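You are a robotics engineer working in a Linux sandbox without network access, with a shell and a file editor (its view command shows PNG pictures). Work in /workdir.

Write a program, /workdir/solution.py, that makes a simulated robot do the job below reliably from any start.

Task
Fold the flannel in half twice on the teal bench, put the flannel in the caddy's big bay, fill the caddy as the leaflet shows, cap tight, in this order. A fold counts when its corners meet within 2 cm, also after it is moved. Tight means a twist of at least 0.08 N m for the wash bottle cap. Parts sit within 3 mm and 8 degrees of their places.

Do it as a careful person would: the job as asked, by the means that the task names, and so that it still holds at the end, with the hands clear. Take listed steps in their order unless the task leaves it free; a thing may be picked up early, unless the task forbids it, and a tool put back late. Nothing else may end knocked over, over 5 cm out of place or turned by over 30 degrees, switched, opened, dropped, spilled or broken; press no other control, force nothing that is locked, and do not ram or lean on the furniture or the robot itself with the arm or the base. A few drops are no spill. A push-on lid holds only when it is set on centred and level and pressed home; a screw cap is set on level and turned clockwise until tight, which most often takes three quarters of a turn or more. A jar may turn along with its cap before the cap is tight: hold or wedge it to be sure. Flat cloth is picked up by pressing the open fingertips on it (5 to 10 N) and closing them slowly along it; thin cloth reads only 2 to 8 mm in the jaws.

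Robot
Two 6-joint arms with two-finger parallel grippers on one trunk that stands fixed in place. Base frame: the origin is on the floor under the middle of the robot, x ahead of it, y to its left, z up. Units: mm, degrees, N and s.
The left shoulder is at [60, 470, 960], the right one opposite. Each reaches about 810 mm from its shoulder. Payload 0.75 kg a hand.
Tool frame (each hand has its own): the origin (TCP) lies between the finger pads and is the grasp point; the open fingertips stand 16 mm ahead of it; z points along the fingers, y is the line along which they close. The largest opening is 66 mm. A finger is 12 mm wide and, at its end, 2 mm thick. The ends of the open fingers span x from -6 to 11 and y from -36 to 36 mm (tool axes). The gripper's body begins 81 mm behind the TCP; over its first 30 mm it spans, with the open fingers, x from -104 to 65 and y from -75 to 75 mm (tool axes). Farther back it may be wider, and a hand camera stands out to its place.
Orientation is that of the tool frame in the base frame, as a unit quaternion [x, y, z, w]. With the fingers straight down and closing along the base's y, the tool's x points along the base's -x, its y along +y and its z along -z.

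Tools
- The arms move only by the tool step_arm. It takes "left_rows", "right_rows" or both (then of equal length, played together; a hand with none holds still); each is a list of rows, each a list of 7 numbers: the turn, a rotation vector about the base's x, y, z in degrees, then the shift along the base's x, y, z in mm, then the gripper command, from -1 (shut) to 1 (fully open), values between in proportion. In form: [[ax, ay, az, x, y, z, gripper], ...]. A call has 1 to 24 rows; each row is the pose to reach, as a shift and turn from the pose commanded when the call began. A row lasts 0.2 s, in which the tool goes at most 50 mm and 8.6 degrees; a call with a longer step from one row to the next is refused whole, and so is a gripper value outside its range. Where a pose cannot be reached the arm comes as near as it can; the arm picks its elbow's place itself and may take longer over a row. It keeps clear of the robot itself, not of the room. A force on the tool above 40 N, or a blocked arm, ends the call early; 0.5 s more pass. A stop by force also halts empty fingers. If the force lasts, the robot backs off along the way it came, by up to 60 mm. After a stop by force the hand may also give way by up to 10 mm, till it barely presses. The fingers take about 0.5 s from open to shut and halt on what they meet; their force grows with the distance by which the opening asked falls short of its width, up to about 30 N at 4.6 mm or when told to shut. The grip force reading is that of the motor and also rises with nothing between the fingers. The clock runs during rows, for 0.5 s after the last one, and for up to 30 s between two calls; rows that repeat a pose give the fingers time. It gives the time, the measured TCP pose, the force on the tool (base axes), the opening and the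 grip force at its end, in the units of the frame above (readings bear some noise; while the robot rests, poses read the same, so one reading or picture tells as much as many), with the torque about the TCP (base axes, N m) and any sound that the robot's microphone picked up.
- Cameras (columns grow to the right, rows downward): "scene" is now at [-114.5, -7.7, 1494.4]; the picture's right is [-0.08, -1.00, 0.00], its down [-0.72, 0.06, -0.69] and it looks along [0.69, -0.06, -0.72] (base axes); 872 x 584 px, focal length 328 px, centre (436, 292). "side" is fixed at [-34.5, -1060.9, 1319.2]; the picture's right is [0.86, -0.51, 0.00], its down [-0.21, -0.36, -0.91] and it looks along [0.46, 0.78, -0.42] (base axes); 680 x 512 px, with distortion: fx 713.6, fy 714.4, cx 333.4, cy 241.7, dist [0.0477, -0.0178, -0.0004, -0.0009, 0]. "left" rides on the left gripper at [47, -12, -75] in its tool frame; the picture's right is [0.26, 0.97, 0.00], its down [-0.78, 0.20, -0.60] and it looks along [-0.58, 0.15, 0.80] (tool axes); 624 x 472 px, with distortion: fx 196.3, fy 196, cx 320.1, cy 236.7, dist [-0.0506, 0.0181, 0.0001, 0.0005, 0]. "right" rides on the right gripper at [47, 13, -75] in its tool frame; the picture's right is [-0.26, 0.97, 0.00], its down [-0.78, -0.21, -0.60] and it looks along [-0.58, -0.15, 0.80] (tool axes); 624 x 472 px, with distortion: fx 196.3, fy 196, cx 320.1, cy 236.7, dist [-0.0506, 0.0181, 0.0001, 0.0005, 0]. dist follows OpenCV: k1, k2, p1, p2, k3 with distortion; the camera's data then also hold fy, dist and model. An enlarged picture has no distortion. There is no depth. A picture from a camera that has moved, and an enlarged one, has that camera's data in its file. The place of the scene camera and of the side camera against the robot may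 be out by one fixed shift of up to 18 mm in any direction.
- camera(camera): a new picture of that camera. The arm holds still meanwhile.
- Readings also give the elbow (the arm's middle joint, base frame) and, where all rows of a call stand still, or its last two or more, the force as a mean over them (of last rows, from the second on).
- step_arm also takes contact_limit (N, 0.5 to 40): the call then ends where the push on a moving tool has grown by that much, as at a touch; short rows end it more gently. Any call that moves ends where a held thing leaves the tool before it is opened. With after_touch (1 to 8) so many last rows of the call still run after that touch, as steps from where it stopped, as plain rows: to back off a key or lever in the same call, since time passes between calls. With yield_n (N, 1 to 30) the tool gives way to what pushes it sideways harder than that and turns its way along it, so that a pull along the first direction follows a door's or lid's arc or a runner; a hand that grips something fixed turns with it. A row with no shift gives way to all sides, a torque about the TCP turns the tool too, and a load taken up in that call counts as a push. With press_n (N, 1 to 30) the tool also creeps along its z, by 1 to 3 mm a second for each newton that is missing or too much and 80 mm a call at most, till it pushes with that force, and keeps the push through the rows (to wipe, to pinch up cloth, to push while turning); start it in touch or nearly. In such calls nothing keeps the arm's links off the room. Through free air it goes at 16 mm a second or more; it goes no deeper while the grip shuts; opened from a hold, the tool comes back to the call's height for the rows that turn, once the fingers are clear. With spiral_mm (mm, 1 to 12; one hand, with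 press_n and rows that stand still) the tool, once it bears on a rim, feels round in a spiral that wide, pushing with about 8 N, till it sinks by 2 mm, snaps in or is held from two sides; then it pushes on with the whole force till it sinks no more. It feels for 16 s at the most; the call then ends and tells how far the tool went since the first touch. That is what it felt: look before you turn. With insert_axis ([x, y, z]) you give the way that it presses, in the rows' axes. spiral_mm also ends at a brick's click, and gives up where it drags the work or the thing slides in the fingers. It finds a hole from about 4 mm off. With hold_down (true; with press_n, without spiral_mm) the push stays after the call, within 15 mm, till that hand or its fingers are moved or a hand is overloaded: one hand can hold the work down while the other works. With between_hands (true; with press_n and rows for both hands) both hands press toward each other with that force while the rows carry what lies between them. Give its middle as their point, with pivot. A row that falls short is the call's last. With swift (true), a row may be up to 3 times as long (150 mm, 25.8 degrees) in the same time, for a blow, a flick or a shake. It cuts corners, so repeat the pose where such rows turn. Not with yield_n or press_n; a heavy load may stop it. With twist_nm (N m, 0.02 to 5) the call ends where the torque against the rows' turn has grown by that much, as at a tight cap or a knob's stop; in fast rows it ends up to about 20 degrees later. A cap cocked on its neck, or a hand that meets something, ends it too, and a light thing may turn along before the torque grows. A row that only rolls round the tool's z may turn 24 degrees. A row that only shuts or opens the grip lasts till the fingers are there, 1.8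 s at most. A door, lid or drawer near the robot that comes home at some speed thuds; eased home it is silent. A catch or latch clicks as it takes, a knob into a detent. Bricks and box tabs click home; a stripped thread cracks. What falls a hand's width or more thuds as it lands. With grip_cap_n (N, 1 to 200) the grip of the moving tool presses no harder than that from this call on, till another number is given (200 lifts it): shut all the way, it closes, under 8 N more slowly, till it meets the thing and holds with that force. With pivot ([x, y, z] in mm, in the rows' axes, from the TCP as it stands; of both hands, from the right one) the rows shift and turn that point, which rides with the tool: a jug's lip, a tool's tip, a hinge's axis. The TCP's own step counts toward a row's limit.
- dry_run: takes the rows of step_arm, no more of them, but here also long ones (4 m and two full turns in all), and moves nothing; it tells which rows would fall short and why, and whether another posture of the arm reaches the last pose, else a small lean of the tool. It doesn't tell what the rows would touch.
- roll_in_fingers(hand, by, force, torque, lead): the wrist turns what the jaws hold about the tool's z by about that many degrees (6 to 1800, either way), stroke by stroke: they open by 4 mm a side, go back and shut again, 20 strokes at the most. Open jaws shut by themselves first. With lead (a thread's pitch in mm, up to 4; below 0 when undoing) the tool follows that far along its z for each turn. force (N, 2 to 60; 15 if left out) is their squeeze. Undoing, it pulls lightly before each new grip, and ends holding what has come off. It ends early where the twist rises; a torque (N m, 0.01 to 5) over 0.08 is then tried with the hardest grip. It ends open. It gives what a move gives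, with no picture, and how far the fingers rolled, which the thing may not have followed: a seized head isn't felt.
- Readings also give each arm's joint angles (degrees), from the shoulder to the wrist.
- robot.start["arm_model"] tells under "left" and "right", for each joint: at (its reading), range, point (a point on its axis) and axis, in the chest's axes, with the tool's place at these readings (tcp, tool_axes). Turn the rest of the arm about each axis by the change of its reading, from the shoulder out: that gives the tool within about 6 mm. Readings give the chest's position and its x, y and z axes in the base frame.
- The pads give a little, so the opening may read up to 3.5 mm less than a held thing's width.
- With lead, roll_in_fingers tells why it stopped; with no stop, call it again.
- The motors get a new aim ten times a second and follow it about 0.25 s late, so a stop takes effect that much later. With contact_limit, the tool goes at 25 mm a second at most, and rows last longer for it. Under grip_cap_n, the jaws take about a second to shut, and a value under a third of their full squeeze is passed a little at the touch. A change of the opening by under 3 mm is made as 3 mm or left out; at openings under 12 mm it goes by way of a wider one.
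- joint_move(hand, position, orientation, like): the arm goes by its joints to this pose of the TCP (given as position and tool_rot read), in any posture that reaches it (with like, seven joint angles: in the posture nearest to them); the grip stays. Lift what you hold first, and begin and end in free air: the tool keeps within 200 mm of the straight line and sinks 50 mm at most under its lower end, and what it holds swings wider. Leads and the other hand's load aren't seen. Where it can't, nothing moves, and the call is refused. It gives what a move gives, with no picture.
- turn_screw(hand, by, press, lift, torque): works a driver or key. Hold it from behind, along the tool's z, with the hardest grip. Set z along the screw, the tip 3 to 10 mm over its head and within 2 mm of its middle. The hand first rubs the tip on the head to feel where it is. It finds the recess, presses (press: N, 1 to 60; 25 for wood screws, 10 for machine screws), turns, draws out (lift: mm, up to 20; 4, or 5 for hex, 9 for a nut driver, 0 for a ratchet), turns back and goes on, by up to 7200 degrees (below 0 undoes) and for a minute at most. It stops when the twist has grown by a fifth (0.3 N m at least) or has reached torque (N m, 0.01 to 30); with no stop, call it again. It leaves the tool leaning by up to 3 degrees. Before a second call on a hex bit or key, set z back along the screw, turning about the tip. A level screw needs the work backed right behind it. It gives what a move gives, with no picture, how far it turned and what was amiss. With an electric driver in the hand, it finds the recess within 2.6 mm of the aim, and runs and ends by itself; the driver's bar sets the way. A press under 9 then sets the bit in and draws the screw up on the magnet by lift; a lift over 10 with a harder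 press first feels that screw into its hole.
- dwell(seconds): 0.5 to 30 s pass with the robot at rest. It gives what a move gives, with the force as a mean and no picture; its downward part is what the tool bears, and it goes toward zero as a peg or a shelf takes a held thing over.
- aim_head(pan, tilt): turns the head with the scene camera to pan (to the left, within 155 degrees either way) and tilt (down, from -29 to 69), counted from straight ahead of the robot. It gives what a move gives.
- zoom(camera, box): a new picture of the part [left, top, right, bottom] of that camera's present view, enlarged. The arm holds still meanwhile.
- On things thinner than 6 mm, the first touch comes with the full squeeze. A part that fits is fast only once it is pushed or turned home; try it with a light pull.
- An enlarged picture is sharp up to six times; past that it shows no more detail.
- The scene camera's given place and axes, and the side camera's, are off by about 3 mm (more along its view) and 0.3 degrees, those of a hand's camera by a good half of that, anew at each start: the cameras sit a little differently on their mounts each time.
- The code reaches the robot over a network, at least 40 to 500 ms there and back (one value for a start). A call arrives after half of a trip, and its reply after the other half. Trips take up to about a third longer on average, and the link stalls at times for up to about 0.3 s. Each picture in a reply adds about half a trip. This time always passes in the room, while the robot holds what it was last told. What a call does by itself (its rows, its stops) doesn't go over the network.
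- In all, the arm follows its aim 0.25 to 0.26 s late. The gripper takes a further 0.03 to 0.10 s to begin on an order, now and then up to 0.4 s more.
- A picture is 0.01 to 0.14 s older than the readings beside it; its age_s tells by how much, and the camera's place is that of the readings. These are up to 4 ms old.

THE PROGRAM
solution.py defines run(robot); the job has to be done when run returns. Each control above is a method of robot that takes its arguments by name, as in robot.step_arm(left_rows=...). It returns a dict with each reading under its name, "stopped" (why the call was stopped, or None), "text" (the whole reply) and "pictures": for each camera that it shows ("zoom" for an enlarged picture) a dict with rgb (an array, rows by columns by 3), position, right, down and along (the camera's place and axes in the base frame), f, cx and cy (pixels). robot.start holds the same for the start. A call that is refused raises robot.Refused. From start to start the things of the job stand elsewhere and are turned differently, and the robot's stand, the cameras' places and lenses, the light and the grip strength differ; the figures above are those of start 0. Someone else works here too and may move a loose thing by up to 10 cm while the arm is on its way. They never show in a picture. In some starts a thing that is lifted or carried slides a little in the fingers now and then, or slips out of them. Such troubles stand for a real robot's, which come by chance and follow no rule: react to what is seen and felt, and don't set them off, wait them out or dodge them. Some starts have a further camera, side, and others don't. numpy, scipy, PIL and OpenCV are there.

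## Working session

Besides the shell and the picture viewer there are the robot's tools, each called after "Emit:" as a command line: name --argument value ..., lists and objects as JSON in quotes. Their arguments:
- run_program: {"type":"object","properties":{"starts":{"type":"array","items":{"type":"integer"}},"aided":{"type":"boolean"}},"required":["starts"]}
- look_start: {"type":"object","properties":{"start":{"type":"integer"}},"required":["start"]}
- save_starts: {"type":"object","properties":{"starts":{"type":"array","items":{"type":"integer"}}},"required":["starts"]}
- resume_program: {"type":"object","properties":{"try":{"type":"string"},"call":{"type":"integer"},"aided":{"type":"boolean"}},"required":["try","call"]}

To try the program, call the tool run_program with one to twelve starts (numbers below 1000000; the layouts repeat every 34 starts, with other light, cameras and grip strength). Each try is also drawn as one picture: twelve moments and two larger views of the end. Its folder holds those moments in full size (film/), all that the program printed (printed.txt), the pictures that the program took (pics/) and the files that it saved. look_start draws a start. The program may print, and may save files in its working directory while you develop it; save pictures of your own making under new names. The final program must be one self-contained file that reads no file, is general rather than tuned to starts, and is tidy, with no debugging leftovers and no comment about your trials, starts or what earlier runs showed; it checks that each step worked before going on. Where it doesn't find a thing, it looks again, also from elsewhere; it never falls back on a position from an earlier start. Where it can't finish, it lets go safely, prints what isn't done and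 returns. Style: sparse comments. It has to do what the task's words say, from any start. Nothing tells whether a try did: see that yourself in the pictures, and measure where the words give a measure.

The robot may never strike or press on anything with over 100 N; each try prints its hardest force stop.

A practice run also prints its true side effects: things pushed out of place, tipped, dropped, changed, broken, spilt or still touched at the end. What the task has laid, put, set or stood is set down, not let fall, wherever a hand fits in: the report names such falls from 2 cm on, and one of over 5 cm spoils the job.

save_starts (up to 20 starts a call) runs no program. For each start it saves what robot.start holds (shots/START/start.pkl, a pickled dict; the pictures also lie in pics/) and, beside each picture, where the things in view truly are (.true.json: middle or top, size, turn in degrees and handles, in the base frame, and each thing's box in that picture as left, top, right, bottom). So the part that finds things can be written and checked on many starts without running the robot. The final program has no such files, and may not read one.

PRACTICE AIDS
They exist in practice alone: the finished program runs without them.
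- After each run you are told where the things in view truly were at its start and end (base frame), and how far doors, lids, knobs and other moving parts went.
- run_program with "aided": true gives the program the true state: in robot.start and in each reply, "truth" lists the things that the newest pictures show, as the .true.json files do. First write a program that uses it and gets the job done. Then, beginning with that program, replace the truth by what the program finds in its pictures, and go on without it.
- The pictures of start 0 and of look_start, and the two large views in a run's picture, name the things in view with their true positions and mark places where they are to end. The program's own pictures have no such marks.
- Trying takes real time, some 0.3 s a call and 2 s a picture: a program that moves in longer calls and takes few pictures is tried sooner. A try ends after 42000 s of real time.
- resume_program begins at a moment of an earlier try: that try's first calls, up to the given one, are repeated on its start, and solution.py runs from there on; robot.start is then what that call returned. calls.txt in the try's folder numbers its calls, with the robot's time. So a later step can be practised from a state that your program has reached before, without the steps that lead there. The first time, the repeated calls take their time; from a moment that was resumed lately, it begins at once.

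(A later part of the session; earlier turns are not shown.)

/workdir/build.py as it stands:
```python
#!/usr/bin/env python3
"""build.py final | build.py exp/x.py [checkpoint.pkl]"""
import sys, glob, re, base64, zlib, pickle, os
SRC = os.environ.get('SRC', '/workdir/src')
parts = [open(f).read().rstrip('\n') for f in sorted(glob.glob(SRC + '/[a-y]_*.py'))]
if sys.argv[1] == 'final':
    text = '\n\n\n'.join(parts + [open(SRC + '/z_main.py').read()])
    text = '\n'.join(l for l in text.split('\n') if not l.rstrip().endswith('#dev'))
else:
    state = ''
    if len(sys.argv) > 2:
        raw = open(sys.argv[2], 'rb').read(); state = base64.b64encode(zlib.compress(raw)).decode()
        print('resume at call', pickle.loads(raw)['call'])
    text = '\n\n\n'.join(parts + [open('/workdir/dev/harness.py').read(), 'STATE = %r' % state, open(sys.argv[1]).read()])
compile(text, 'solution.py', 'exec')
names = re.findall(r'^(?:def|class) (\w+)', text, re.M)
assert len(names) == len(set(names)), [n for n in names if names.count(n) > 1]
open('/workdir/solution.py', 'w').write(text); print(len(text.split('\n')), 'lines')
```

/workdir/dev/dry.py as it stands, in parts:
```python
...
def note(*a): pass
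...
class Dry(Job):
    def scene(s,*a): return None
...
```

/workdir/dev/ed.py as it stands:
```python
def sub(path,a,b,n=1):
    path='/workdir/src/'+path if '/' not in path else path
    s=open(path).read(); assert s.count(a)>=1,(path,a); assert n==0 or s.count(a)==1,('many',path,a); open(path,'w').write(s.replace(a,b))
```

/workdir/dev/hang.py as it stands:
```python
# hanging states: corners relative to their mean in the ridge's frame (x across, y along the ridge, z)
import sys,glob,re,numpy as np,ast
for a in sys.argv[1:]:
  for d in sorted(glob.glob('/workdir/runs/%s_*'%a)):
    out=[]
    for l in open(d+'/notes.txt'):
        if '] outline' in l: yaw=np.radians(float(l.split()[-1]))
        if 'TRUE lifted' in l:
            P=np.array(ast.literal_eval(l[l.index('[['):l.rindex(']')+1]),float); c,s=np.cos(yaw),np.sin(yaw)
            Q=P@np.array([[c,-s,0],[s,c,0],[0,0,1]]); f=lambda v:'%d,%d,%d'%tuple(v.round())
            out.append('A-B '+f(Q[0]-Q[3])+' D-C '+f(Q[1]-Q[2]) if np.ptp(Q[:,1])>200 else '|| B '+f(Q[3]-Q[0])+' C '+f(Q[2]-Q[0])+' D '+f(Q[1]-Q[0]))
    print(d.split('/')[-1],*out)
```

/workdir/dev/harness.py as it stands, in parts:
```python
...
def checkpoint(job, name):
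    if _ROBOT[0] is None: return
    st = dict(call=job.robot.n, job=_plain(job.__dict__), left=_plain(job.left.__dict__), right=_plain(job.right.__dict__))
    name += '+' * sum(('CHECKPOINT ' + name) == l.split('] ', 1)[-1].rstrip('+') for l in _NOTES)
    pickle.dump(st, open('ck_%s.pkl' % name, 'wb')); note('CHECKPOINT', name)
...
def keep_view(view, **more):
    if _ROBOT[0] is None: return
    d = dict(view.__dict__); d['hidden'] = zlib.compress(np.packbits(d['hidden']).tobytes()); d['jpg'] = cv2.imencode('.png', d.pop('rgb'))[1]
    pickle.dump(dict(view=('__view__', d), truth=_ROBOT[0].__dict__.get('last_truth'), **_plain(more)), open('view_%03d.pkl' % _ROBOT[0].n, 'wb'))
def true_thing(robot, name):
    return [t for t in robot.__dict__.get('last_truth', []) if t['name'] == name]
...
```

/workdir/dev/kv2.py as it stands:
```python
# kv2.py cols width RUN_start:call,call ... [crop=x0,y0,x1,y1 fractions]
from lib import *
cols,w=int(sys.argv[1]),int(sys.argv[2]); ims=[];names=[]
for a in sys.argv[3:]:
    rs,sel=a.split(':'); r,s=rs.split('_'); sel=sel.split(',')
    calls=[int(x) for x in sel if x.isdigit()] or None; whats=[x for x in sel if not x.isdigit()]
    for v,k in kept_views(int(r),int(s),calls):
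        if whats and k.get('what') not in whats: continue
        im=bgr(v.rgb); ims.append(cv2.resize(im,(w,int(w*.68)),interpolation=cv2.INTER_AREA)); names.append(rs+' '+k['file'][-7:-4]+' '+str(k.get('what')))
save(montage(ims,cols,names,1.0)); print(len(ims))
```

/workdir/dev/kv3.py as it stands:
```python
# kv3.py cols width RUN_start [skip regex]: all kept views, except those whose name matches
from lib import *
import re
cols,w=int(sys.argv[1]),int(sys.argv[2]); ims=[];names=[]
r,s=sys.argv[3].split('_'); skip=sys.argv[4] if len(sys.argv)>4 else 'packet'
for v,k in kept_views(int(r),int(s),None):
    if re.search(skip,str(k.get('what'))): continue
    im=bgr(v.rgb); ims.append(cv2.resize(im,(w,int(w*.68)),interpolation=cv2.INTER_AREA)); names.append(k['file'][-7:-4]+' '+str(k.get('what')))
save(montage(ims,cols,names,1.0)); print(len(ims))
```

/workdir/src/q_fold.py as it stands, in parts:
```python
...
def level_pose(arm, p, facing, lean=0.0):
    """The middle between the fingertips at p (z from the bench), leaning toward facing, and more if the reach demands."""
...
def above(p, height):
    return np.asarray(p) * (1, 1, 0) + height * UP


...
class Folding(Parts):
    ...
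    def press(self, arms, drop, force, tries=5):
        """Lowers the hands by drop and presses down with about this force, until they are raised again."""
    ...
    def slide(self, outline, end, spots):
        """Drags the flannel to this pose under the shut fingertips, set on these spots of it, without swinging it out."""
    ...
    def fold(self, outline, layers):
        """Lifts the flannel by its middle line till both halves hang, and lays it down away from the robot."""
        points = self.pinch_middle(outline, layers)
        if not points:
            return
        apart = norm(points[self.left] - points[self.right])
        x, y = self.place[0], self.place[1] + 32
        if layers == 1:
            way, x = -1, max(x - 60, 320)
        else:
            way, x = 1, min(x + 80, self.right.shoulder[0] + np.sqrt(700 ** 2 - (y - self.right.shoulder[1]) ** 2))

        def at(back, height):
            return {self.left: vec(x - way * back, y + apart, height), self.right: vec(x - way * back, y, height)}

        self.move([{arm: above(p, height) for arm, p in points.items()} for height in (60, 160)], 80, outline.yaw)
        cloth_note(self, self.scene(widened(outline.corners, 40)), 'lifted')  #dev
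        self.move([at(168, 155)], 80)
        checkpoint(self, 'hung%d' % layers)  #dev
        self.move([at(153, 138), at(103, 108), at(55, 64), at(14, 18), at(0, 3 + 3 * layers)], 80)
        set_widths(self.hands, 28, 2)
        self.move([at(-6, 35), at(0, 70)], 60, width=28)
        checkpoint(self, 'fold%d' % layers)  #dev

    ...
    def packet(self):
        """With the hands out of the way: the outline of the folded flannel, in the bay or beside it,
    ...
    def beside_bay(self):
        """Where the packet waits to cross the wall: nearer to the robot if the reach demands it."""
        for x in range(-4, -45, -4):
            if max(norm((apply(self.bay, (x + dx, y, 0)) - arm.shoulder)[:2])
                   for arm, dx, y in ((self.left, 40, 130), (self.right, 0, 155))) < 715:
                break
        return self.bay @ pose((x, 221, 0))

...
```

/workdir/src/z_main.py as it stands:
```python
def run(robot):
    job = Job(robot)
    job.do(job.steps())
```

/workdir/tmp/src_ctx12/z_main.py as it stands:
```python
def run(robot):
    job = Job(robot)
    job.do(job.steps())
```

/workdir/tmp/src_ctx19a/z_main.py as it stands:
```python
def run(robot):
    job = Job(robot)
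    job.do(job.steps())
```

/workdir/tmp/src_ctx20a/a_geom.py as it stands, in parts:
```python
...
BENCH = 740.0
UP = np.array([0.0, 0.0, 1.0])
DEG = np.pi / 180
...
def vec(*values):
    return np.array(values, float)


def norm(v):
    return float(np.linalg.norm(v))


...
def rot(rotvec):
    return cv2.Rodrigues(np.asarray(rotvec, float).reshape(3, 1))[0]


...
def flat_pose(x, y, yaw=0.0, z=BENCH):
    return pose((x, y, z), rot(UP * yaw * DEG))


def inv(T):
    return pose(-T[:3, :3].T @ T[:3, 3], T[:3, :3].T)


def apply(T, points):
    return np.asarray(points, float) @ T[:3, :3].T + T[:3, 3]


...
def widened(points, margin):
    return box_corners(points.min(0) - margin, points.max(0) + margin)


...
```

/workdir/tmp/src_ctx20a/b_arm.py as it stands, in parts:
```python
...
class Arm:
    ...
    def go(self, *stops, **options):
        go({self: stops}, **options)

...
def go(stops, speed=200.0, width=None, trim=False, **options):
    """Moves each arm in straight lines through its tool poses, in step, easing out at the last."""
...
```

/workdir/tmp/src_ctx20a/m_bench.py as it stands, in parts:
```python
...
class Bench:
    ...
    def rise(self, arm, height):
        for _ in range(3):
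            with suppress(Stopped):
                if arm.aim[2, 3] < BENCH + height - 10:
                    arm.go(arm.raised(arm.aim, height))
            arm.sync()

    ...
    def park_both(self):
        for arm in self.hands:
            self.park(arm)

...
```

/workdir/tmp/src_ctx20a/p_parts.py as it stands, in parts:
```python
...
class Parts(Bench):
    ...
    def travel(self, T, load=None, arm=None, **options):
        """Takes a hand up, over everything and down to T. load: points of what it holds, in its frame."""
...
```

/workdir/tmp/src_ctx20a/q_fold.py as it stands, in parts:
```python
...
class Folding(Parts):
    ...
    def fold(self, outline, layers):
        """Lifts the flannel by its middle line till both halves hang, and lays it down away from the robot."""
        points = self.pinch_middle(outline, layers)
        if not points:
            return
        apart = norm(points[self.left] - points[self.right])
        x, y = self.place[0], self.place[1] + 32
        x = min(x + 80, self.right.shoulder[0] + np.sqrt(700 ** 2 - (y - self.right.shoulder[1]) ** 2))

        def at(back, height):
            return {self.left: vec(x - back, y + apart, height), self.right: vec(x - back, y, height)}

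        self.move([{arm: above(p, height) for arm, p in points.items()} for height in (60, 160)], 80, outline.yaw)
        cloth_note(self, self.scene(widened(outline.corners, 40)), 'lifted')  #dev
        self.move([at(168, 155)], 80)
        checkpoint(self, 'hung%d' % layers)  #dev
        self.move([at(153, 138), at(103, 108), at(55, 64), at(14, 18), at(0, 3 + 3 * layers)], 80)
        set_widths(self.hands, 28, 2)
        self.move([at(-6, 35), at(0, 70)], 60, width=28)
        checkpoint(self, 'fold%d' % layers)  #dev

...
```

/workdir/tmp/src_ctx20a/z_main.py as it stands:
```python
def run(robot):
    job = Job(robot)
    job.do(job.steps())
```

View /workdir/tmp/a.png

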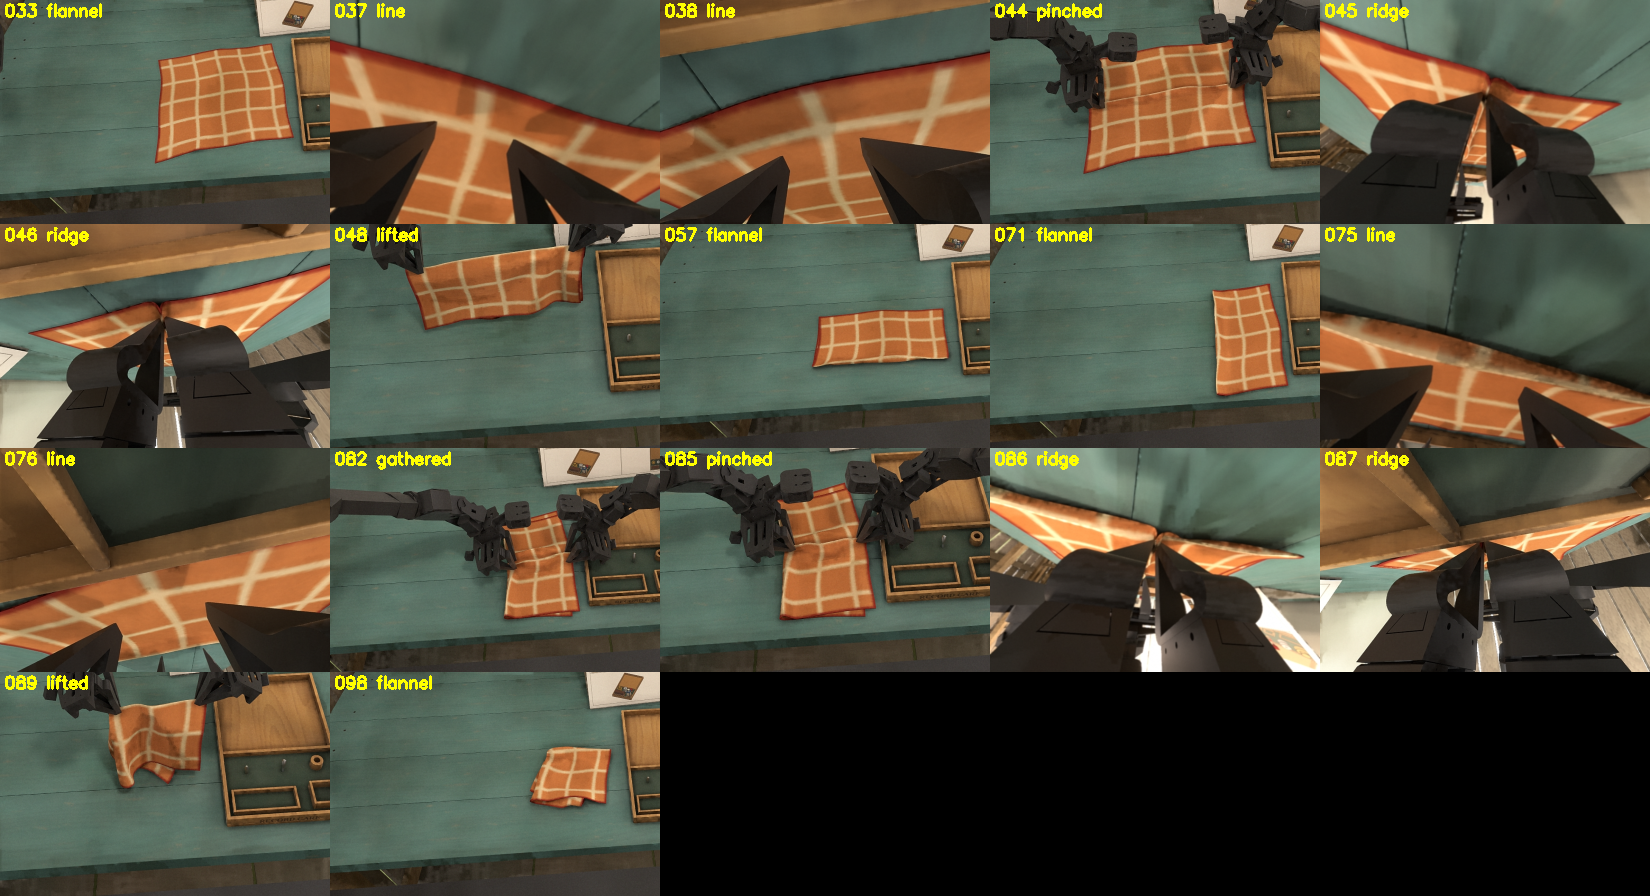

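```bash
cd /workdir/dev; python3 hang.py 144 123; python3 pk.py 144 146; cat ../runs/139_*/printed.txt ../runs/140_*/printed.txt
```

```text
144_start1 A-B -5,1,-8 D-C -7,1,5 || B -4,-10,0 C -17,-17,-1 D -20,-13,5
144_start13 A-B -7,2,-8 D-C -7,1,4 || B -4,-11,-1 C -11,-8,-3 D -12,-11,3
144_start28 A-B -7,6,-5 D-C -5,-4,6 || B -6,-10,-3 C -14,-30,-2 D -17,-21,5
144_start5 A-B -7,4,-6 D-C -4,0,4 || B 26,-74,-40 C -33,-58,-36 D -30,-16,-12
123_start22 A-B -7,3,-8 D-C -5,0,4 || B 1,-16,-3 C -23,-12,-5 D -24,-7,10
123_start24 A-B -6,3,-6 D-C -16,3,2 || B -4,-7,-6 C -18,-17,-6 D -18,-14,-2
123_start28 A-B -6,6,-7 D-C -5,-6,5 || B -7,-15,-2 C -26,-27,-9 D -38,-19,-1
123_start5 A-B -6,3,-7 D-C -12,3,3 || B -6,-11,0 C -9,-8,0 D -13,-8,3
144_start1 fAB12DC3max305 fAB11DC4max303 fAB14DC5max19  STOPPED stop
  123 q3 y4 163x149 4,14 18,8 15,4 t36 m19 
  143 q2 y-12 160x160 6,14 20,7 19,5 t35 m21  K(176,28,179)
  161 q3 y-4 167x152 -18,17 -16,27 -16,28 t36 m34 
  180 q2 y-8 150x162 -18,16 -15,25 -14,23 t34 m29  STOPPED righ
  190 q2 y-8 150x162 -18,16 -15,25 -14,23 t34 m29  STOPPED righ
  200 q2 y-8 150x162 -18,16 -15,25 -14,23 t34 m29  STOPPED righ
  210 q2 y-7 150x162 -18,16 -14,25 -14,23 t34 m29  STOPPED righ
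  220 q2 y-8 150x162 -18,16 -15,25 -14,23 t34 m29 fAB24DC3max29  STOPPED righ TROUBLE Trac
  231 q2 y-8 150x162 -18,16 -15,25 -14,23 t34 m29  STOPPED righ
  241 q2 y-8 150x162 -18,16 -15,25 -14,23 t34 m29  STOPPED righ
  251 q2 y-7 150x162 -18,16 -14,25 -14,23 t34 m29  STOPPED righ
  261 q2 y-7 150x162 -18,16 -14,25 -14,23 t34 m29  STOPPED righ
  271 q2 y-8 150x162 -18,16 -15,25 -14,23 t34 m29  STOPPED righ
  281 q2 y-8 150x162 -18,16 -15,25 -14,23 t34 m29  STOPPED righ
  291 q2 y-7 150x162 -18,16 -14,25 -14,23 t34 m29  STOPPED righ
  301 q2 y-7 150x162 -18,16 -14,25 -14,23 t34 m29 fAB24DC3max29  STOPPED righ TROUBLE Trac
  312 q2 y-7 150x162 -18,16 -14,25 -14,23 t34 m29  STOPPED righ
  322 q2 y-7 150x162 -18,16 -14,25 -14,23 t34 m29  STOPPED righ
  332 q2 y-7 150x162 -18,16 -14,25 -14,23 t34 m29  STOPPED righ
  342 q2 y-7 150x162 -18,16 -14,25 -14,23 t34 m29  STOPPED righ
  352 q2 y-8 150x162 -18,16 -15,25 -14,23 t34 m29  STOPPED righ
  362 q2 y-8 150x162 -18,16 -15,25 -14,23 t34 m29  STOPPED righ
  372 q2 y-7 150x162 -18,16 -14,25 -14,23 t34 m29  STOPPED righ
  382 q2 y-7 150x162 -18,16 -14,25 -14,23 t34 m29  STOPPED righ TROUBLE Trac
144_start13 fAB12DC2max302 fAB13DC3max303 fAB18DC3max19 
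  108 q3 y2 164x152 9,16 17,7 16,9 t28 m19 
  127 q2 y-14 161x159 8,15 17,7 14,10 t29 m18  K(175,34,189)
  147 q2 y-8 160x152 13,9 21,6 24,4 t27 m24  squared 137.
  148 q2 y-8 160x153 13,9 21,6 24,4 t27 m24 
  165 q1 y-11 155x150 14,12 20,6 23,4 t20 m23 
  185 q0 y-11 150x160 14,12 20,5 23,4 t22 m23 
  202 q0 y-3 151x159 13,12 21,5 23,4 t22 m23  X
  227 q0 y-6 154x158 12,14 16,5 15,3 t29 m19  K(173,18,164)
  237 q0 y-0 155x148 13,10 15,2 14,0 t38 m16  K(140,-7,145)
  246 q0 y-0 156x147 12,10 14,2 13,0 t40 m16  stowed 137.9
144_start28 fAB11DC5max307 fAB11DC5max307 fAB30DC6max33  STOPPED stop
  106 q3 y0 159x158 19,23 28,17 27,11 t28 m33 
  124 q3 y-10 168x156 -25,19 -18,27 -14,29 t28 m33 
  142 q2 y-10 154x164 -24,21 -18,29 -16,32 t21 m35  K(173,24,183)
  161 q2 y-1 162x148 -12,19 -4,26 -2,26 t25 m26 
  179 q1 y-2 158x150 19,14 27,6 27,4 t24 m27 
  197 q0 y-11 149x164 22,20 30,10 25,9 t23 m31 
  216 q3 y-13 162x156 22,20 30,10 27,9 t21 m32 
  235 q2 y-14 163x159 21,22 30,14 27,13 t21 m33 fAB25DC3max25  K(192,34,186) TROUBLE Trac
  256 q2 y-1 170x139 18,17 19,12 20,13 t26 m25 
  273 q2 y-2 164x154 17,21 26,12 27,14 t21 m30  K(172,15,163)
  291 q2 y0 178x128 1,21 3,15 4,17 t33 m21  squared 121.
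  292 q2 y2 178x133 2,21 4,15 5,17 t33 m21 
  311 q1 y-8 154x161 22,24 32,15 33,17 t20 m37 
  330 q0 y-8 157x161 22,23 32,14 33,16 t22 m37 
  349 q0 y-5 156x163 23,23 33,14 34,16 t21 m37  X
  374 q0 y-3 158x167 19,20 29,11 28,10 t29 m31  K(181,15,165)
  384 q0 y-0 162x152 36,7 41,0 41,0 t35 m41 
  393 q0 y1 157x164 24,18 32,9 32,9 t29 m33  K(165,25,174)
  404 q0 y-0 163x153 29,7 35,0 35,0 t33 m35 
  416 q0 y1 156x166 22,15 30,6 30,6 t28 m31  K(175,23,171)
  425 q0 y1 173x149 21,15 24,6 24,6 t35 m26  K(144,-9,147)
  434 q0 y1 171x148 20,14 22,6 22,6 t37 m24  stowed 134.0
144_start5 fAB11DC2max304 fAB12DC4max305 fAB102DC24max102 
  111 q3 y-5 161x181 -17,101 31,58 28,37 t31 m102 
  129 q2 y-5 190x159 -3,101 37,48 39,36 t30 m101  K(173,37,199)
  147 q2 y3 181x151 -3,86 35,33 34,19 t30 m86 
  167 q2 y-4 181x159 -5,94 37,45 37,27 t29 m94  K(175,29,189)
  186 q2 y2 182x151 -11,92 28,37 27,20 t31 m92  squared 133.
  187 q2 y2 182x151 -11,92 28,37 27,20 t31 m92 
  204 q1 y-21 159x175 -23,90 25,44 30,33 t29 m93 
  223 q0 y-5 171x157 -6,96 33,41 37,33 t29 m96 
  241 q0 y-2 170x160 -9,97 36,46 33,22 t28 m97  X
  267 q3 y3 170x177 91,-43 48,-28 22,-13 t35 m102  stowed 173.9
146_start1 fAB12DC2max304 fAB11DC3max303 fAB19DC2max25 
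  119 q3 y0 155x155 11,16 18,17 18,15 t25 m25 
  137 q2 y-3 175x152 12,15 20,16 19,14 t24 m26  K(-114,29,28,181)
  147 q2 y-2 177x122 0,13 1,14 2,12 t33 m14  squared 117.
  148 q2 y-2 177x122 0,13 1,14 2,12 t33 m14 
  166 q1 y-4 150x159 14,16 18,13 21,14 t21 m25 
  187 q0 y-8 161x149 13,15 25,17 23,17 t22 m30 
  207 q0 y-6 160x151 14,14 27,16 24,17 t23 m31  X
  235 q0 y5 163x167 20,14 38,13 30,13 t32 m41  K(-6,157,9,170)
  245 q1 y-2 166x127 -3,3 -5,4 -4,5 t43 m7  stowed 125.6
146_start13 fAB11DC2max304 fAB13DC3max304 fAB20DC2max34 
  110 q3 y-4 161x166 10,18 21,27 20,26 t26 m34 
  127 q2 y-4 183x151 11,19 20,28 19,28 t21 m34  K(-60,87,24,173)
  136 q2 y-1 181x131 1,17 1,23 1,23 t28 m23  squared 124.
  137 q2 y-1 181x132 1,17 1,23 1,23 t28 m23 
  156 q1 y-6 143x171 10,19 12,24 13,25 t21 m28 
  174 q0 y-5 159x140 12,18 15,23 16,26 t20 m30 
  192 q0 y-3 158x140 12,19 16,24 17,27 t20 m32  X
  219 q0 y-3 162x152 15,20 16,25 18,27 t30 m32  K(24,173,10,151)
  228 q0 y1 157x139 5,0 6,5 8,6 t31 m10  stowed 126.9
146_start14 fAB10DC5max303 fAB10DC4max302 fAB21DC6max27  STOPPED stop
  118 q3 y-1 157x160 13,16 16,22 15,16 t26 m27 
  135 q2 y-5 179x151 12,17 14,23 14,16 t28 m27  K(-107,41,28,178)
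  144 q2 y-2 177x132 -1,14 -1,17 0,12 t40 m17  squared 128.
  145 q2 y-2 178x132 -1,14 -1,17 0,12 t40 m17 
  162 q1 y-9 146x163 12,17 9,18 8,12 t25 m21 
  180 q0 y-3 152x148 11,18 9,19 7,13 t24 m21 
  201 q0 y-5 151x146 11,18 9,18 8,14 t23 m21  X
  228 q0 y-2 150x155 4,14 3,15 0,12 t29 m16  K(20,157,21,169)
  237 q0 y-3 152x145 3,6 3,6 3,4 t31 m7  K(3,149,1,139)
  246 q0 y-2 155x141 3,6 3,6 3,3 t29 m7  K(-1,140,1,135)
  256 q0 y-2 156x142 3,6 3,6 3,3 t31 m7  K(1,144,1,135)
  266 q0 y-3 156x140 3,6 3,6 3,3 t31 m7  K(1,145,1,134)
  276 q0 y-1 156x139 3,6 3,6 3,3 t30 m7  stowed 131.8
146_start28 fAB10DC4max306 fAB11DC5max305 fAB34DC14max34  STOPPED stop
  102 q3 y4 169x151 21,26 30,11 18,4 t30 m34 
  121 q2 y-6 161x163 18,28 31,12 21,6 t26 m33  K(-136,15,27,188)
  130 q2 y-3 171x128 -1,22 -3,1 0,-1 t38 m24  squared 126.
  131 q2 y-3 171x128 -1,22 -3,1 0,-1 t38 m24 
  148 q1 y-7 150x147 24,26 17,2 15,1 t25 m35 
  169 q0 y-2 152x158 25,27 33,7 28,7 t22 m37 
  188 q0 y-4 151x160 25,27 34,7 29,7 t21 m37  X
  215 q0 y5 164x167 28,23 41,5 25,2 t27 m41  K(1,166,10,165)
  225 q0 y4 169x135 13,13 14,-1 8,0 t41 m18 
  236 q0 y2 153x162 29,19 35,0 28,-2 t28 m35  K(19,170,2,152)
  245 q0 y7 179x150 5,18 5,0 5,-2 t38 m20  stowed 121.2
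146_start3 fAB13DC3max305 fAB13DC5max306 fAB23DC8max42  STOPPED stop STOPPED stop
  121 q3 y0 161x165 15,18 34,25 28,20 t24 m42 
  138 q2 y-5 178x161 16,19 37,27 31,24 t22 m46  K(-150,3,34,193)
  147 q2 y-1 183x137 7,20 8,23 8,22 t27 m24  K(-145,5,1,134)
  156 q2 y1 183x129 -1,18 1,22 0,21 t32 m22  squared 125.
  157 q2 y1 183x129 -1,18 1,22 0,21 t32 m22 
  175 q1 y-2 155x171 15,21 35,25 34,25 t21 m43 
  192 q0 y-2 166x158 18,24 38,27 35,27 t22 m47 
  209 q0 y-5 166x157 18,23 38,26 36,26 t21 m46  X
  236 q0 y-3 160x168 16,12 39,16 28,14 t33 m42  K(15,162,13,180)
  245 q1 y-2 181x135 -1,15 -2,13 0,13 t48 m30 
  256 q0 y0 156x162 19,6 44,11 38,13 t35 m45  K(29,176,0,162)
  265 q1 y-7 163x133 0,4 -1,4 -4,7 t48 m11 
  275 q0 y-2 158x165 9,5 42,15 34,17 t38 m44  K(27,170,1,164)
  284 q1 y-6 160x140 -3,6 -11,7 -10,4 t47 m24 
  294 q0 y-1 160x164 12,6 42,19 35,20 t37 m46  K(29,172,0,164)
  303 q1 y-5 160x142 -1,13 -13,21 -14,21 t43 m25  stowed 139.3
146_start5 fAB10DC3max302 fAB10DC3max305 fAB18DC5max23 
  111 q3 y4 160x158 12,13 17,16 15,11 t22 m23 
  130 q2 y-7 168x151 12,15 17,18 14,14 t21 m25  K(-140,11,35,187)
  140 q2 y-1 178x127 0,13 1,16 2,13 t34 m16  squared 127.
  141 q2 y-1 178x128 0,13 1,16 2,13 t34 m16 
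  160 q1 y-7 146x162 16,15 18,19 17,16 t20 m26 
  178 q0 y-2 161x145 16,15 18,18 16,17 t20 m26 
  195 q0 y-8 161x145 15,16 16,20 15,17 t19 m26 
  213 q0 y1 161x144 16,15 18,18 16,17 t18 m25  X
  240 q0 y17 157x145 23,13 23,18 25,17 t37 m30  K(17,170,10,153)
  250 q0 y13 161x145 7,24 7,27 8,27 t39 m28  stowed 127.8
turned B(-25,-15,0) C(-31,-10,1) D(-32,-7,2) top26 max33 w 0.0 0.0
back 285 front 117
 push152 h-2 B(-24,-15,0) C(-31,-10,1) D(-32,-7,2) top25 max33 w 66.0 0.0
 push144 h-2 B(-26,-11,0) C(-32,-6,1) D(-33,-3,2) top25 max33 w 65.7 0.0
 push136 h0 B(-26,-10,0) C(-32,-5,1) D(-33,-2,2) top30 max33 w 65.7 0.0
 push128 h-0 B(-27,-7,0) C(-34,-2,1) D(-35,0,2) top32 max35 w 65.7 0.0
shoved B(-26,-7,0) C(-33,-2,1) D(-34,0,2) top23 max34 w 65.7 0.0
back 298 front 118
 push118 h-1 B(-12,-17,0) C(-14,-11,1) D(-14,-8,2) top30 max21 w 65.7 0.0
ends B(1,-15,0) C(-1,-9,1) D(-1,-6,3) top31 max15 w 65.7 0.0
turned B(-25,-17,0) C(-27,-9,0) D(-29,-8,1) top28 max30 w 0.0 0.0
back 287 front 120
 push136 h-1 B(-23,-12,0) C(-26,-4,0) D(-27,-2,2) top31 max27 w 66.0 0.0
 push128 h-1 B(-23,-12,0) C(-27,-3,0) D(-28,-1,2) top35 max28 w 66.0 0.0
 push120 h-1 B(-23,-12,0) C(-27,-3,0) D(-28,-1,2) top38 max28 w 66.0 0.0
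sides B(-23,-12,0) C(-27,-3,0) D(-28,-1,2) top28 max28 w 66.0 0.0
turned B(-26,-16,0) C(-30,-8,0) D(-30,-7,2) top27 max31 w 0.0 0.0
q 0 [152.96 153.64   0.  ] -7.422782985611728
crossed B(-25,-17,0) C(-27,-7,2) D(-23,-7,4) top32 max30 w 30.1 41.9
```

```bash
cd /workdir; cp tmp/src_ctx20a/q_fold.py /tmp/qX.py; cat exp/k3_base.py exp/k5_base.py; cat runs/145_*/printed.txt; cat /tmp/v.py 2>/dev/null | head -40; cd dev; python3 kv2.py 4 420 146_13:110,127,133,134,135,136 146_3:138,147,156 146_28:121,130 2>&1 | tail -1
```

```text
def look_rel(job, what, yaw=0, base=0):
    job.park_both(); rel(job, what, yaw, base)
def turn(job, by, y=200, x=0):
    outline = job.packet()[0]
    spot = 62 * toward(30 if by > 0 else 100)
    job.slide(outline, flat_pose(max(job.caddy[0, 3] + x, 390), job.caddy[1, 3] + y, by), {job.left: spot, job.right: -spot})
def shove(job, steps, what, yaw, base, lean=40, height=1.0, width=66, dx=0):
    outline = job.packet()[0]; arm = job.left
    local = apply(inv(job.caddy), outline.points); mid = local[:, 0].mean() + dx
    back, front = local[:, 1].max(), local[:, 1].min(); say('back', round(back), 'front', round(front))
    at = lambda y, h: level_pose(arm, above(apply(job.caddy, (mid, y, 0)), h), -90, lean)
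    job.travel(at(back + 16, 40), arm=arm, width=width)
    arm.go(at(back + 16, 10), speed=60, trim=True); job.press([arm], 10 - height, 2, 2)
    for length in steps:
        arm.go(at(103 + length, height), speed=30); rel(job, ' push%d h%.0f' % (length, tip_height(arm)), yaw, base)
    arm.go(at(103 + length + 20, 10), at(103 + length + 25, 50), speed=50)
    look_rel(job, what, yaw, base)
def slant(job, what, side=0.6, ends=(135, 125, 115), inset=38, back=0):
    outline = job.packet()[0]; arm = job.left; wall = job.caddy @ pose((0, 103, 0))
    local = apply(inv(wall), outline.points); edge = local[np.abs(local[:, 1] - local[:, 1].mean() - 35) < 10, 0].min()
    nose = local[np.abs(local[:, 0] - edge - 30) < 10, 1].max(); tip = local[local[:, 0] < edge + 30, 1].min()
    spot = vec(edge + 62, nose - inset - 4, 0); say('nose', round(nose), 'tip', round(tip), 'yaw', round(outline.yaw))
    at = lambda d, h: level_pose(arm, above(apply(wall, spot + d), h), -90 + outline.yaw, 20)
    job.travel(at(0, 55), arm=arm, width=66); arm.go(at(0, 22), speed=80, trim=True); job.press([arm], 19, 6)
    rel(job, ' pressed', 90)
    arm.go(at(vec(0, 15 - tip, 0), 3), speed=40)
    for e in ends:
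        d = vec(side * (nose - e + 15 - tip), e - nose, 0); arm.go(at(d, 3), speed=40); rel(job, ' end%d' % e, 90)
    if back: d[1] += back; arm.go(at(d, 3), speed=40)
    return at, d
def side_push(job, steps, y=32):
    R = job.right; P = corners_now(job); x = P[:, 0].min(); Y = job.caddy[1, 3] + 103 + y
    at = lambda dx, h: tip_pose(R, vec(x + dx, Y, h), lean=28, dip=20)
    job.travel(at(-14, 50), width=0); R.go(at(-14, 12), speed=80, trim=True); job.press([R], 12, 2, 1)
    for s in steps:
        R.go(at(s, 0), speed=30); rel(job, ' side%d' % s, 90)
    R.go(at(-5, 8), at(-5, 60), speed=50)
turned B(-22,-22,0) C(-30,-14,0) D(-30,-10,1) top28 max33 w 0.0 0.0
nose 193 tip 38 yaw -10
 pressed B(-23,-22,0) C(-31,-14,0) D(-31,-10,1) top21 max34 w 65.8 0.0
 end135 B(-17,-21,0) C(-19,-12,0) D(-20,-8,0) top38 max27 w 65.8 0.0
 end125 B(-8,-18,0) C(-10,-9,0) D(-11,-6,1) top43 max20 w 65.8 0.0
 end115 B(-3,-17,1) C(-4,-8,0) D(-5,-4,1) top48 max17 w 65.8 0.0
 side10 B(-4,-15,1) C(-5,-7,0) D(-4,-4,2) top50 max16 w 65.8 0.0
 side20 B(-6,-13,1) C(-7,-3,0) D(-5,0,0) top50 max14 w 65.8 0.0
done B(-5,-15,1) C(-6,-5,0) D(-6,-1,2) top44 max16 w 65.5 0.0
def experiment(self):
    self.quarter_turn(self.packet()[0]); look_rel(self, 'turned', 90); checkpoint(self, 'turned')
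    at, d = slant(self, 'slant')
    side_push(self, (10, 20))
    self.left.go(at(d, 55), speed=60); look_rel(self, 'done', 90); checkpoint(self, 'squared')
8
```

View /workdir/tmp/a.png

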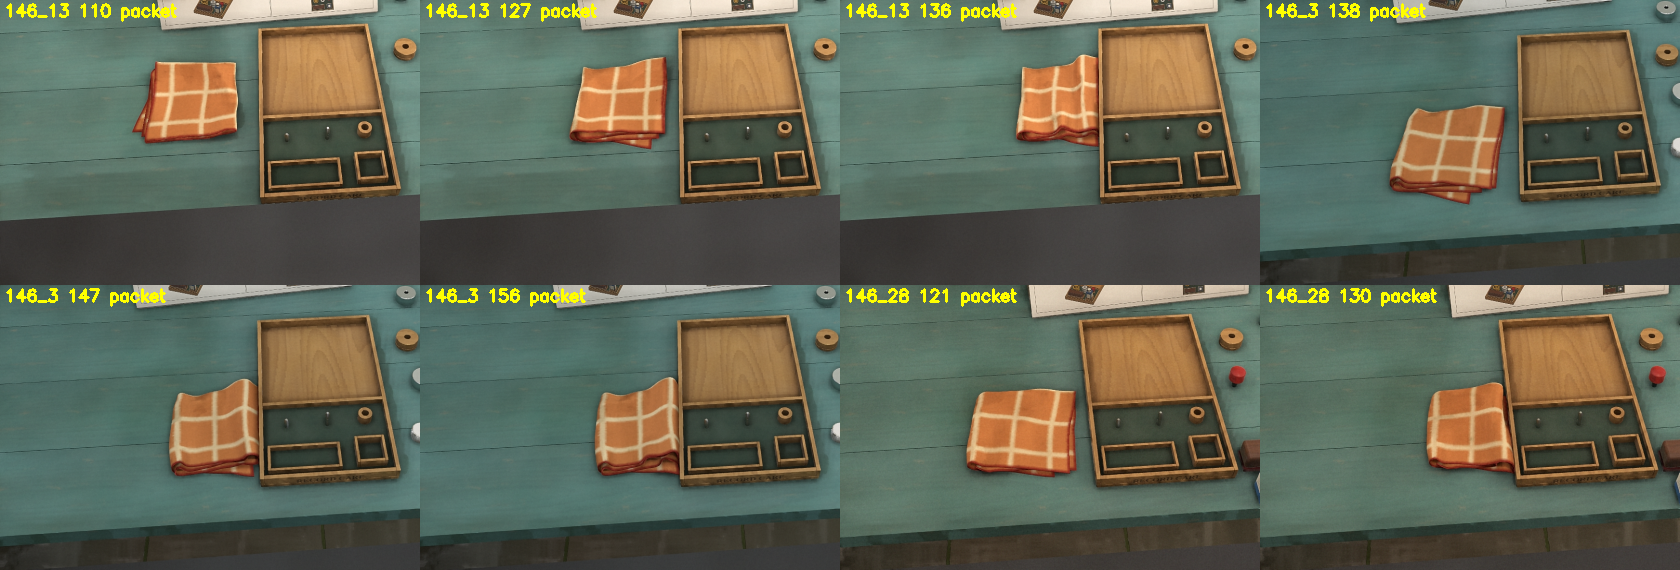

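```bash
cd /workdir/dev; cat > /tmp/e.py <<'EOF'
from ed import sub
sub('q_fold.py', """        if layers == 1:
            way, x = -1, max(x - 60, 320)
        else:
            way, x = 1, min(x + 80, self.right.shoulder[0] + np.sqrt(700 ** 2 - (y - self.right.shoulder[1]) ** 2))

        def at(back, height):
            return {self.left: vec(x - way * back, y + apart, height), self.right: vec(x - way * back, y, height)}
""", """        x = min(x + 80, self.right.shoulder[0] + np.sqrt(700 ** 2 - (y - self.right.shoulder[1]) ** 2))

        def at(back, height):
            return {self.left: vec(x - back, y + apart, height), self.right: vec(x - back, y, height)}
""")
EOF
python3 - < /tmp/e.py; cd ..
cat > exp/h_base.py <<'EOF'
def say(*a):
    note(*a); print(*a)
def corners_now(job, keep=None):
    view = job.scene(widened(apply(job.bay, [(0, 200, 0)]), 150))
    if keep: keep_view(view, what=keep)
    f = true_thing(job.robot, 'flannel'); job.top = f[0]['top_z'] - BENCH
    return np.array(f[0]['own_corners']) + job.off - UP * BENCH
def rel(job, what, head=90):
    P = corners_now(job, what); Q = P @ rot(UP * head * DEG); f = lambda v: '(%d,%d,%d)' % tuple(np.round(v))
    say(what, 'A' + f(Q[0]), *[n + f(Q[k] - Q[0]) for n, k in zip('BCD', (3, 2, 1))], 'top%.0f max%.0f' % (job.top, np.linalg.norm(P[:, None] - P[None], axis=2).max()))
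def turn_cw(job):
    o = job.packet()[0]; b = job.beside_bay()
    job.slide(o, flat_pose(b[0, 3] - 30, b[1, 3] - 10, -97), {job.left: vec(-38, 58, 0), job.right: vec(14, -50, 0)})
def hold_nose(job, o):
    x, y, _ = apply(inv(o.T), o.points).T
    nose = np.median([y[np.abs(x - k) < 4].min() for k in range(-30, 50, 10)])
    at = lambda h: level_pose(job.right, above(apply(o.T, (5, nose + 36, 0)), h), 90 + o.yaw - 8, 35)
    job.travel(at(55), arm=job.right, width=66); job.right.go(at(22), speed=80, trim=True); job.press([job.right], 19, 6)
    return nose
def push_ends(job, o, nose, slant, steps=(150, 140, 130, 120), inside=35, width=30):
    x, y, _ = apply(inv(o.T), o.points).T; L = job.left
    fold = np.median([x[np.abs(y - k) < 4].min() for k in range(0, 60, 10)])
    end = y[np.abs(x - fold - 100) < 25].max(); say('nose %.0f end %.0f fold %.0f open %.0f yaw %.0f' % (nose, end, fold, x.max(), o.yaw))
    spot = vec(fold + 146 - inside - width / 2, end, 0)
    at = lambda d, h: level_pose(L, above(apply(o.T, spot + d + (0, 5, 0)), h), o.yaw - 90, 25)
    job.travel(at(vec(0, 14, 0), 45), arm=L, width=width); L.go(at(vec(0, 14, 0), 10), speed=80, trim=True); job.press([L], 10, 2, 1)
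    L.go(at(vec(0, 2, 0), 0), speed=30); rel(job, ' touch', 90 + o.yaw)
    for s in steps:
        d = (end - nose - s) * vec(slant, -1, 0); L.go(at(d, 0), speed=30); rel(job, ' end%d' % s, 90 + o.yaw)
    L.go(at(d + (0, 12, 0), 6), at(d + (0, 16, 0), 50), speed=50)
EOF
cat > /tmp/v.py <<'EOF'
def experiment(self):
    turn_cw(self); o = self.packet()[0]; rel(self, 'turned', 90 + o.yaw); checkpoint(self, 'turned')
    nose = hold_nose(self, o); push_ends(self, o, nose, 1.0)
    self.rise(self.right, 60); self.park_both(); rel(self, 'done', 90 + o.yaw); checkpoint(self, 'squared')
EOF
cat exp/h_base.py /tmp/v.py > exp/k1.py; ./build.py exp/k1.py runs/146_start13/ck_fold2.pkl
```

```text
resume at call 104
2272 lines
```

Emit:
resume_program --try "146_start13" --call 104 --aided true

```text
start 13: the program ran to its end; ended at 286 s after 43 calls; force stops 0; side effects: none; picture: runs/149_start13/film.png
truly, at the start (base frame, mm): flannel middle [407.0, 221.0, 741.0], its own corners [[224.0, 346.0, 741.0], [281.0, 50.0, 741.0], [580.0, 100.0, 741.0], [523.0, 397.0, 743.0]], 100% lying open; teal bench top [520.0, 80.0, 740.0], turned -90.0 degrees; caddy's big bay top [451.0, -70.0, 748.0], turned -90.0 degrees; velvet record brush middle [253.0, -323.0, 758.0], turned 102.0 degrees; record wash bottle middle [326.0, -277.0, 780.0], turned -84.0 degrees; record weight middle [357.0, -422.0, 758.0], turned 125.0 degrees; spindle adapter middle [404.0, -323.0, 749.0], turned 5.0 degrees; spindle adapter middle [646.0, -256.0, 749.0], turned -81.0 degrees; stylus brush middle [387.0, -259.0, 760.0], turned 34.0 degrees; wash bottle cap middle [611.0, -397.0, 749.0], turned 51.0 degrees; brush stand middle [495.0, -235.0, 749.0], turned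 180.0 degrees; record care caddy middle [385.0, -70.0, 761.0], turned -90.0 degrees; leaflet middle [683.0, 13.0, 873.0], turned -87.0 degrees
truly, at the end (base frame, mm): flannel middle [429.0, 142.0, 745.0], its own corners [[509.0, 208.0, 741.0], [499.0, 213.0, 745.0], [493.0, 219.0, 743.0], [495.0, 213.0, 743.0]], 27% lying open; teal bench top [520.0, 80.0, 740.0], turned -90.0 degrees; caddy's big bay top [451.0, -70.0, 748.0], turned -90.0 degrees; velvet record brush middle [253.0, -323.0, 758.0], turned 102.0 degrees; record wash bottle middle [326.0, -277.0, 780.0], turned -84.0 degrees; record weight middle [357.0, -422.0, 758.0], turned 125.0 degrees; spindle adapter middle [404.0, -323.0, 749.0], turned 5.0 degrees; spindle adapter middle [646.0, -256.0, 749.0], turned -81.0 degrees; stylus brush middle [387.0, -259.0, 760.0], turned 34.0 degrees; wash bottle cap middle [611.0, -397.0, 749.0], turned 51.0 degrees; brush stand middle [495.0, -235.0, 749.0], turned 180.0 degrees
turned A(156,-515,1) B(9,15,2) C(20,20,0) D(17,17,4) top27 max28
nose -69 end 71 fold -71 open 76 yaw 6
 touch A(158,-516,1) B(9,15,2) C(20,21,0) D(18,17,3) top28 max29
 end150 A(158,-516,1) B(9,15,2) C(20,21,0) D(18,17,3) top28 max29
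 end140 A(158,-516,1) B(9,15,2) C(20,21,0) D(18,17,3) top28 max29
 end130 A(158,-516,1) B(8,15,0) C(15,17,0) D(10,12,2) top31 max22
 end120 A(148,-522,1) B(7,12,1) C(13,13,0) D(8,8,2) top32 max18
done A(156,-520,1) B(6,13,2) C(13,15,2) D(6,9,4) top33 max20
```

```bash
cd /workdir/dev; python3 kv3.py 4 420 149_13 2 2>&1 | tail -1; grep -E "press|packet \[" ../runs/149_start13/notes.txt | cut -c1-170
```

```text
8
[109 212s] packet [[-102.0, 306.0], [-114.0, 143.0], [22.0, 148.0], [37.0, 286.0]] [161.13 165.59] -4.17 135.00
[109 212s]    TRUE packet [[347, 244, 1], [325, 220, 3], [324, 219, 2], [336, 227, 3]] top 26.00 AB 20 DC 2 max 34
[113 226s]   press [('left', '3.2 push 5.0 f 10.3', array([-6.6,  3.2])), ('right', '1.5 push 5.0 f 4.9', array([-6.3, -8.2]))]
[120 244s] packet [[-103.0, 282.0], [-92.0, 140.0], [54.0, 153.0], [26.0, 289.0]] [157.3  143.83] 6.09 45.00
[120 244s]    TRUE packet [[495, 210, 1], [476, 225, 5], [473, 228, 1], [479, 217, 3]] top 27.00 AB 18 DC 6 max 28
[124 254s]   press [('right', '2.3 push 6.0 f 2.7', array([-7.2, -9.5]))]
[125 255s]   press [('right', '2.0 push 9.3 f 4.4', array([-7.6, -8.9]))]
[126 256s]   press [('right', '1.8 push 10.9 f 3.7', array([3.1, 2.3]))]
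[127 257s]   press [('right', '1.8 push 13.2 f 5.8', array([-4.2, -5.8]))]
[130 264s]   press [('left', '-0.3 push 2.0 f 3.0', array([-6.9,  2.3]))]
```

View /workdir/tmp/a.png

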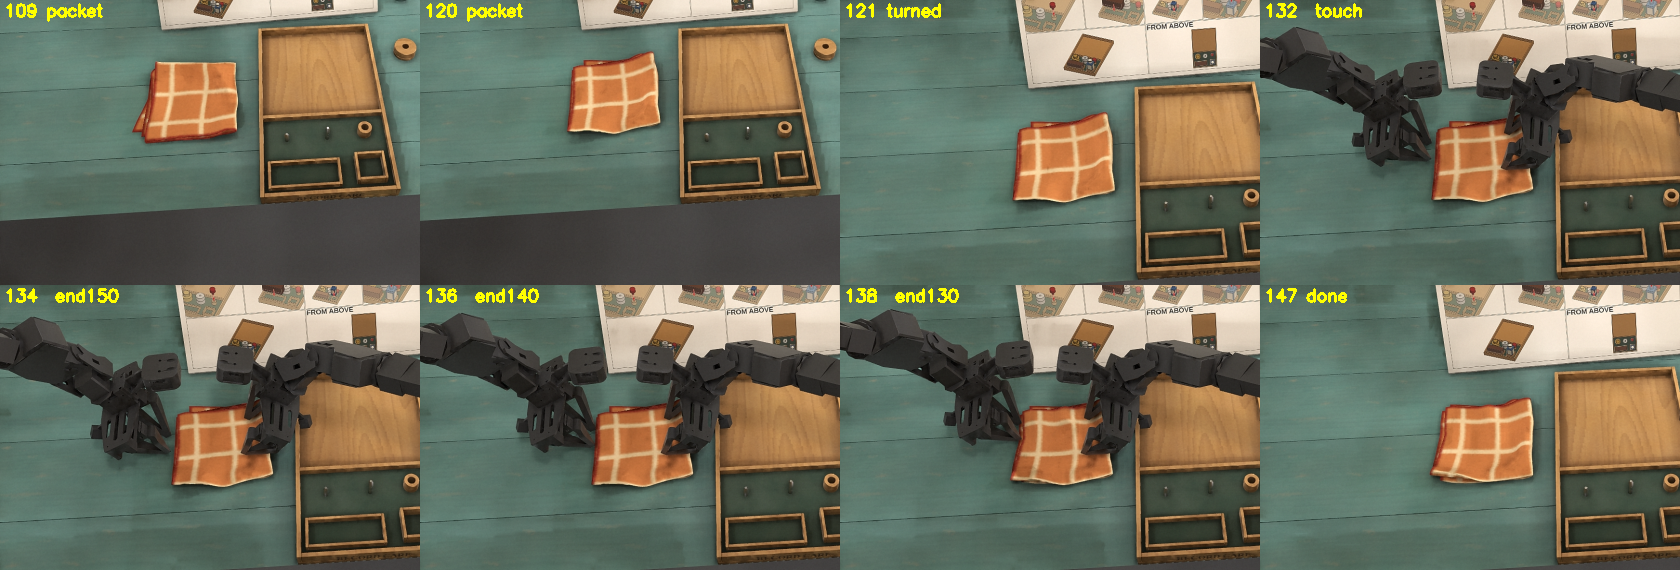

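```bash
cd /workdir
sed -i "s/rel(job, ' end%d' % s, 90 + o.yaw)/rel(job, ' end%d tip%s' % (s, (apply(inv(o.T) @ L.T, (4, 0, TIP)) - (fold, nose, 0)).round().astype(int).tolist()), 90 + o.yaw)/" exp/h_base.py
cat > /tmp/v.py <<'EOF'
def experiment(self):
    o = self.packet()[0]
    nose = hold_nose(self, o); push_ends(self, o, nose, 1.0, (130, 120, 110, 100), 40, 8)
    rel(self, 'left off', 90 + o.yaw)
    self.rise(self.right, 60); self.park_both(); rel(self, 'done', 90 + o.yaw); checkpoint(self, 'squared')
EOF
cat exp/h_base.py /tmp/v.py > exp/k1.py; ./build.py exp/k1.py runs/149_start13/ck_turned.pkl
```

```text
resume at call 121
2273 lines
```

Emit:
resume_program --try "149_start13" --call 121 --aided true

```text
start 13: the program ran to its end; ended at 288 s after 29 calls; force stops 0; side effects: none; picture: runs/150_start13/film.png
truly, at the start (base frame, mm): flannel middle [407.0, 221.0, 741.0], its own corners [[224.0, 346.0, 741.0], [281.0, 50.0, 741.0], [580.0, 100.0, 741.0], [523.0, 397.0, 743.0]], 100% lying open; teal bench top [520.0, 80.0, 740.0], turned -90.0 degrees; caddy's big bay top [451.0, -70.0, 748.0], turned -90.0 degrees; velvet record brush middle [253.0, -323.0, 758.0], turned 102.0 degrees; record wash bottle middle [326.0, -277.0, 780.0], turned -84.0 degrees; record weight middle [357.0, -422.0, 758.0], turned 125.0 degrees; spindle adapter middle [404.0, -323.0, 749.0], turned 5.0 degrees; spindle adapter middle [646.0, -256.0, 749.0], turned -81.0 degrees; stylus brush middle [387.0, -259.0, 760.0], turned 34.0 degrees; wash bottle cap middle [611.0, -397.0, 749.0], turned 51.0 degrees; brush stand middle [495.0, -235.0, 749.0], turned 180.0 degrees; record care caddy middle [385.0, -70.0, 761.0], turned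 -90.0 degrees; leaflet middle [683.0, 13.0, 873.0], turned -87.0 degrees
truly, at the end (base frame, mm): flannel middle [431.0, 141.0, 746.0], its own corners [[512.0, 207.0, 741.0], [507.0, 200.0, 746.0], [504.0, 205.0, 744.0], [502.0, 205.0, 743.0]], 26% lying open; teal bench top [520.0, 80.0, 740.0], turned -90.0 degrees; caddy's big bay top [451.0, -70.0, 748.0], turned -90.0 degrees; velvet record brush middle [253.0, -323.0, 758.0], turned 102.0 degrees; record wash bottle middle [326.0, -277.0, 780.0], turned -84.0 degrees; record weight middle [357.0, -422.0, 758.0], turned 125.0 degrees; spindle adapter middle [404.0, -323.0, 749.0], turned 5.0 degrees; spindle adapter middle [646.0, -256.0, 749.0], turned -81.0 degrees; stylus brush middle [387.0, -259.0, 760.0], turned 34.0 degrees; wash bottle cap middle [611.0, -397.0, 749.0], turned 51.0 degrees; brush stand middle [495.0, -235.0, 749.0], turned 180.0 degrees
nose -69 end 71 fold -72 open 76 yaw 6
 touch A(159,-515,1) B(9,15,2) C(20,20,0) D(18,17,3) top28 max28
 end130 tip[114, 141, 2] A(159,-515,1) B(9,15,3) C(15,18,1) D(11,13,11) top30 max23
 end120 tip[125, 132, 2] A(158,-517,1) B(4,13,3) C(7,12,5) D(3,11,14) top31 max18
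 end110 tip[133, 119, 2] A(146,-522,1) B(3,11,3) C(6,9,6) D(0,9,15) top28 max18
 end100 tip[144, 110, 2] A(134,-530,3) B(2,10,0) C(4,8,2) D(-4,7,10) top35 max13
left off A(155,-523,1) B(0,9,2) C(0,8,3) D(-6,5,4) top28 max9
done A(156,-522,1) B(-1,10,2) C(-1,8,3) D(-6,6,5) top27 max10
```

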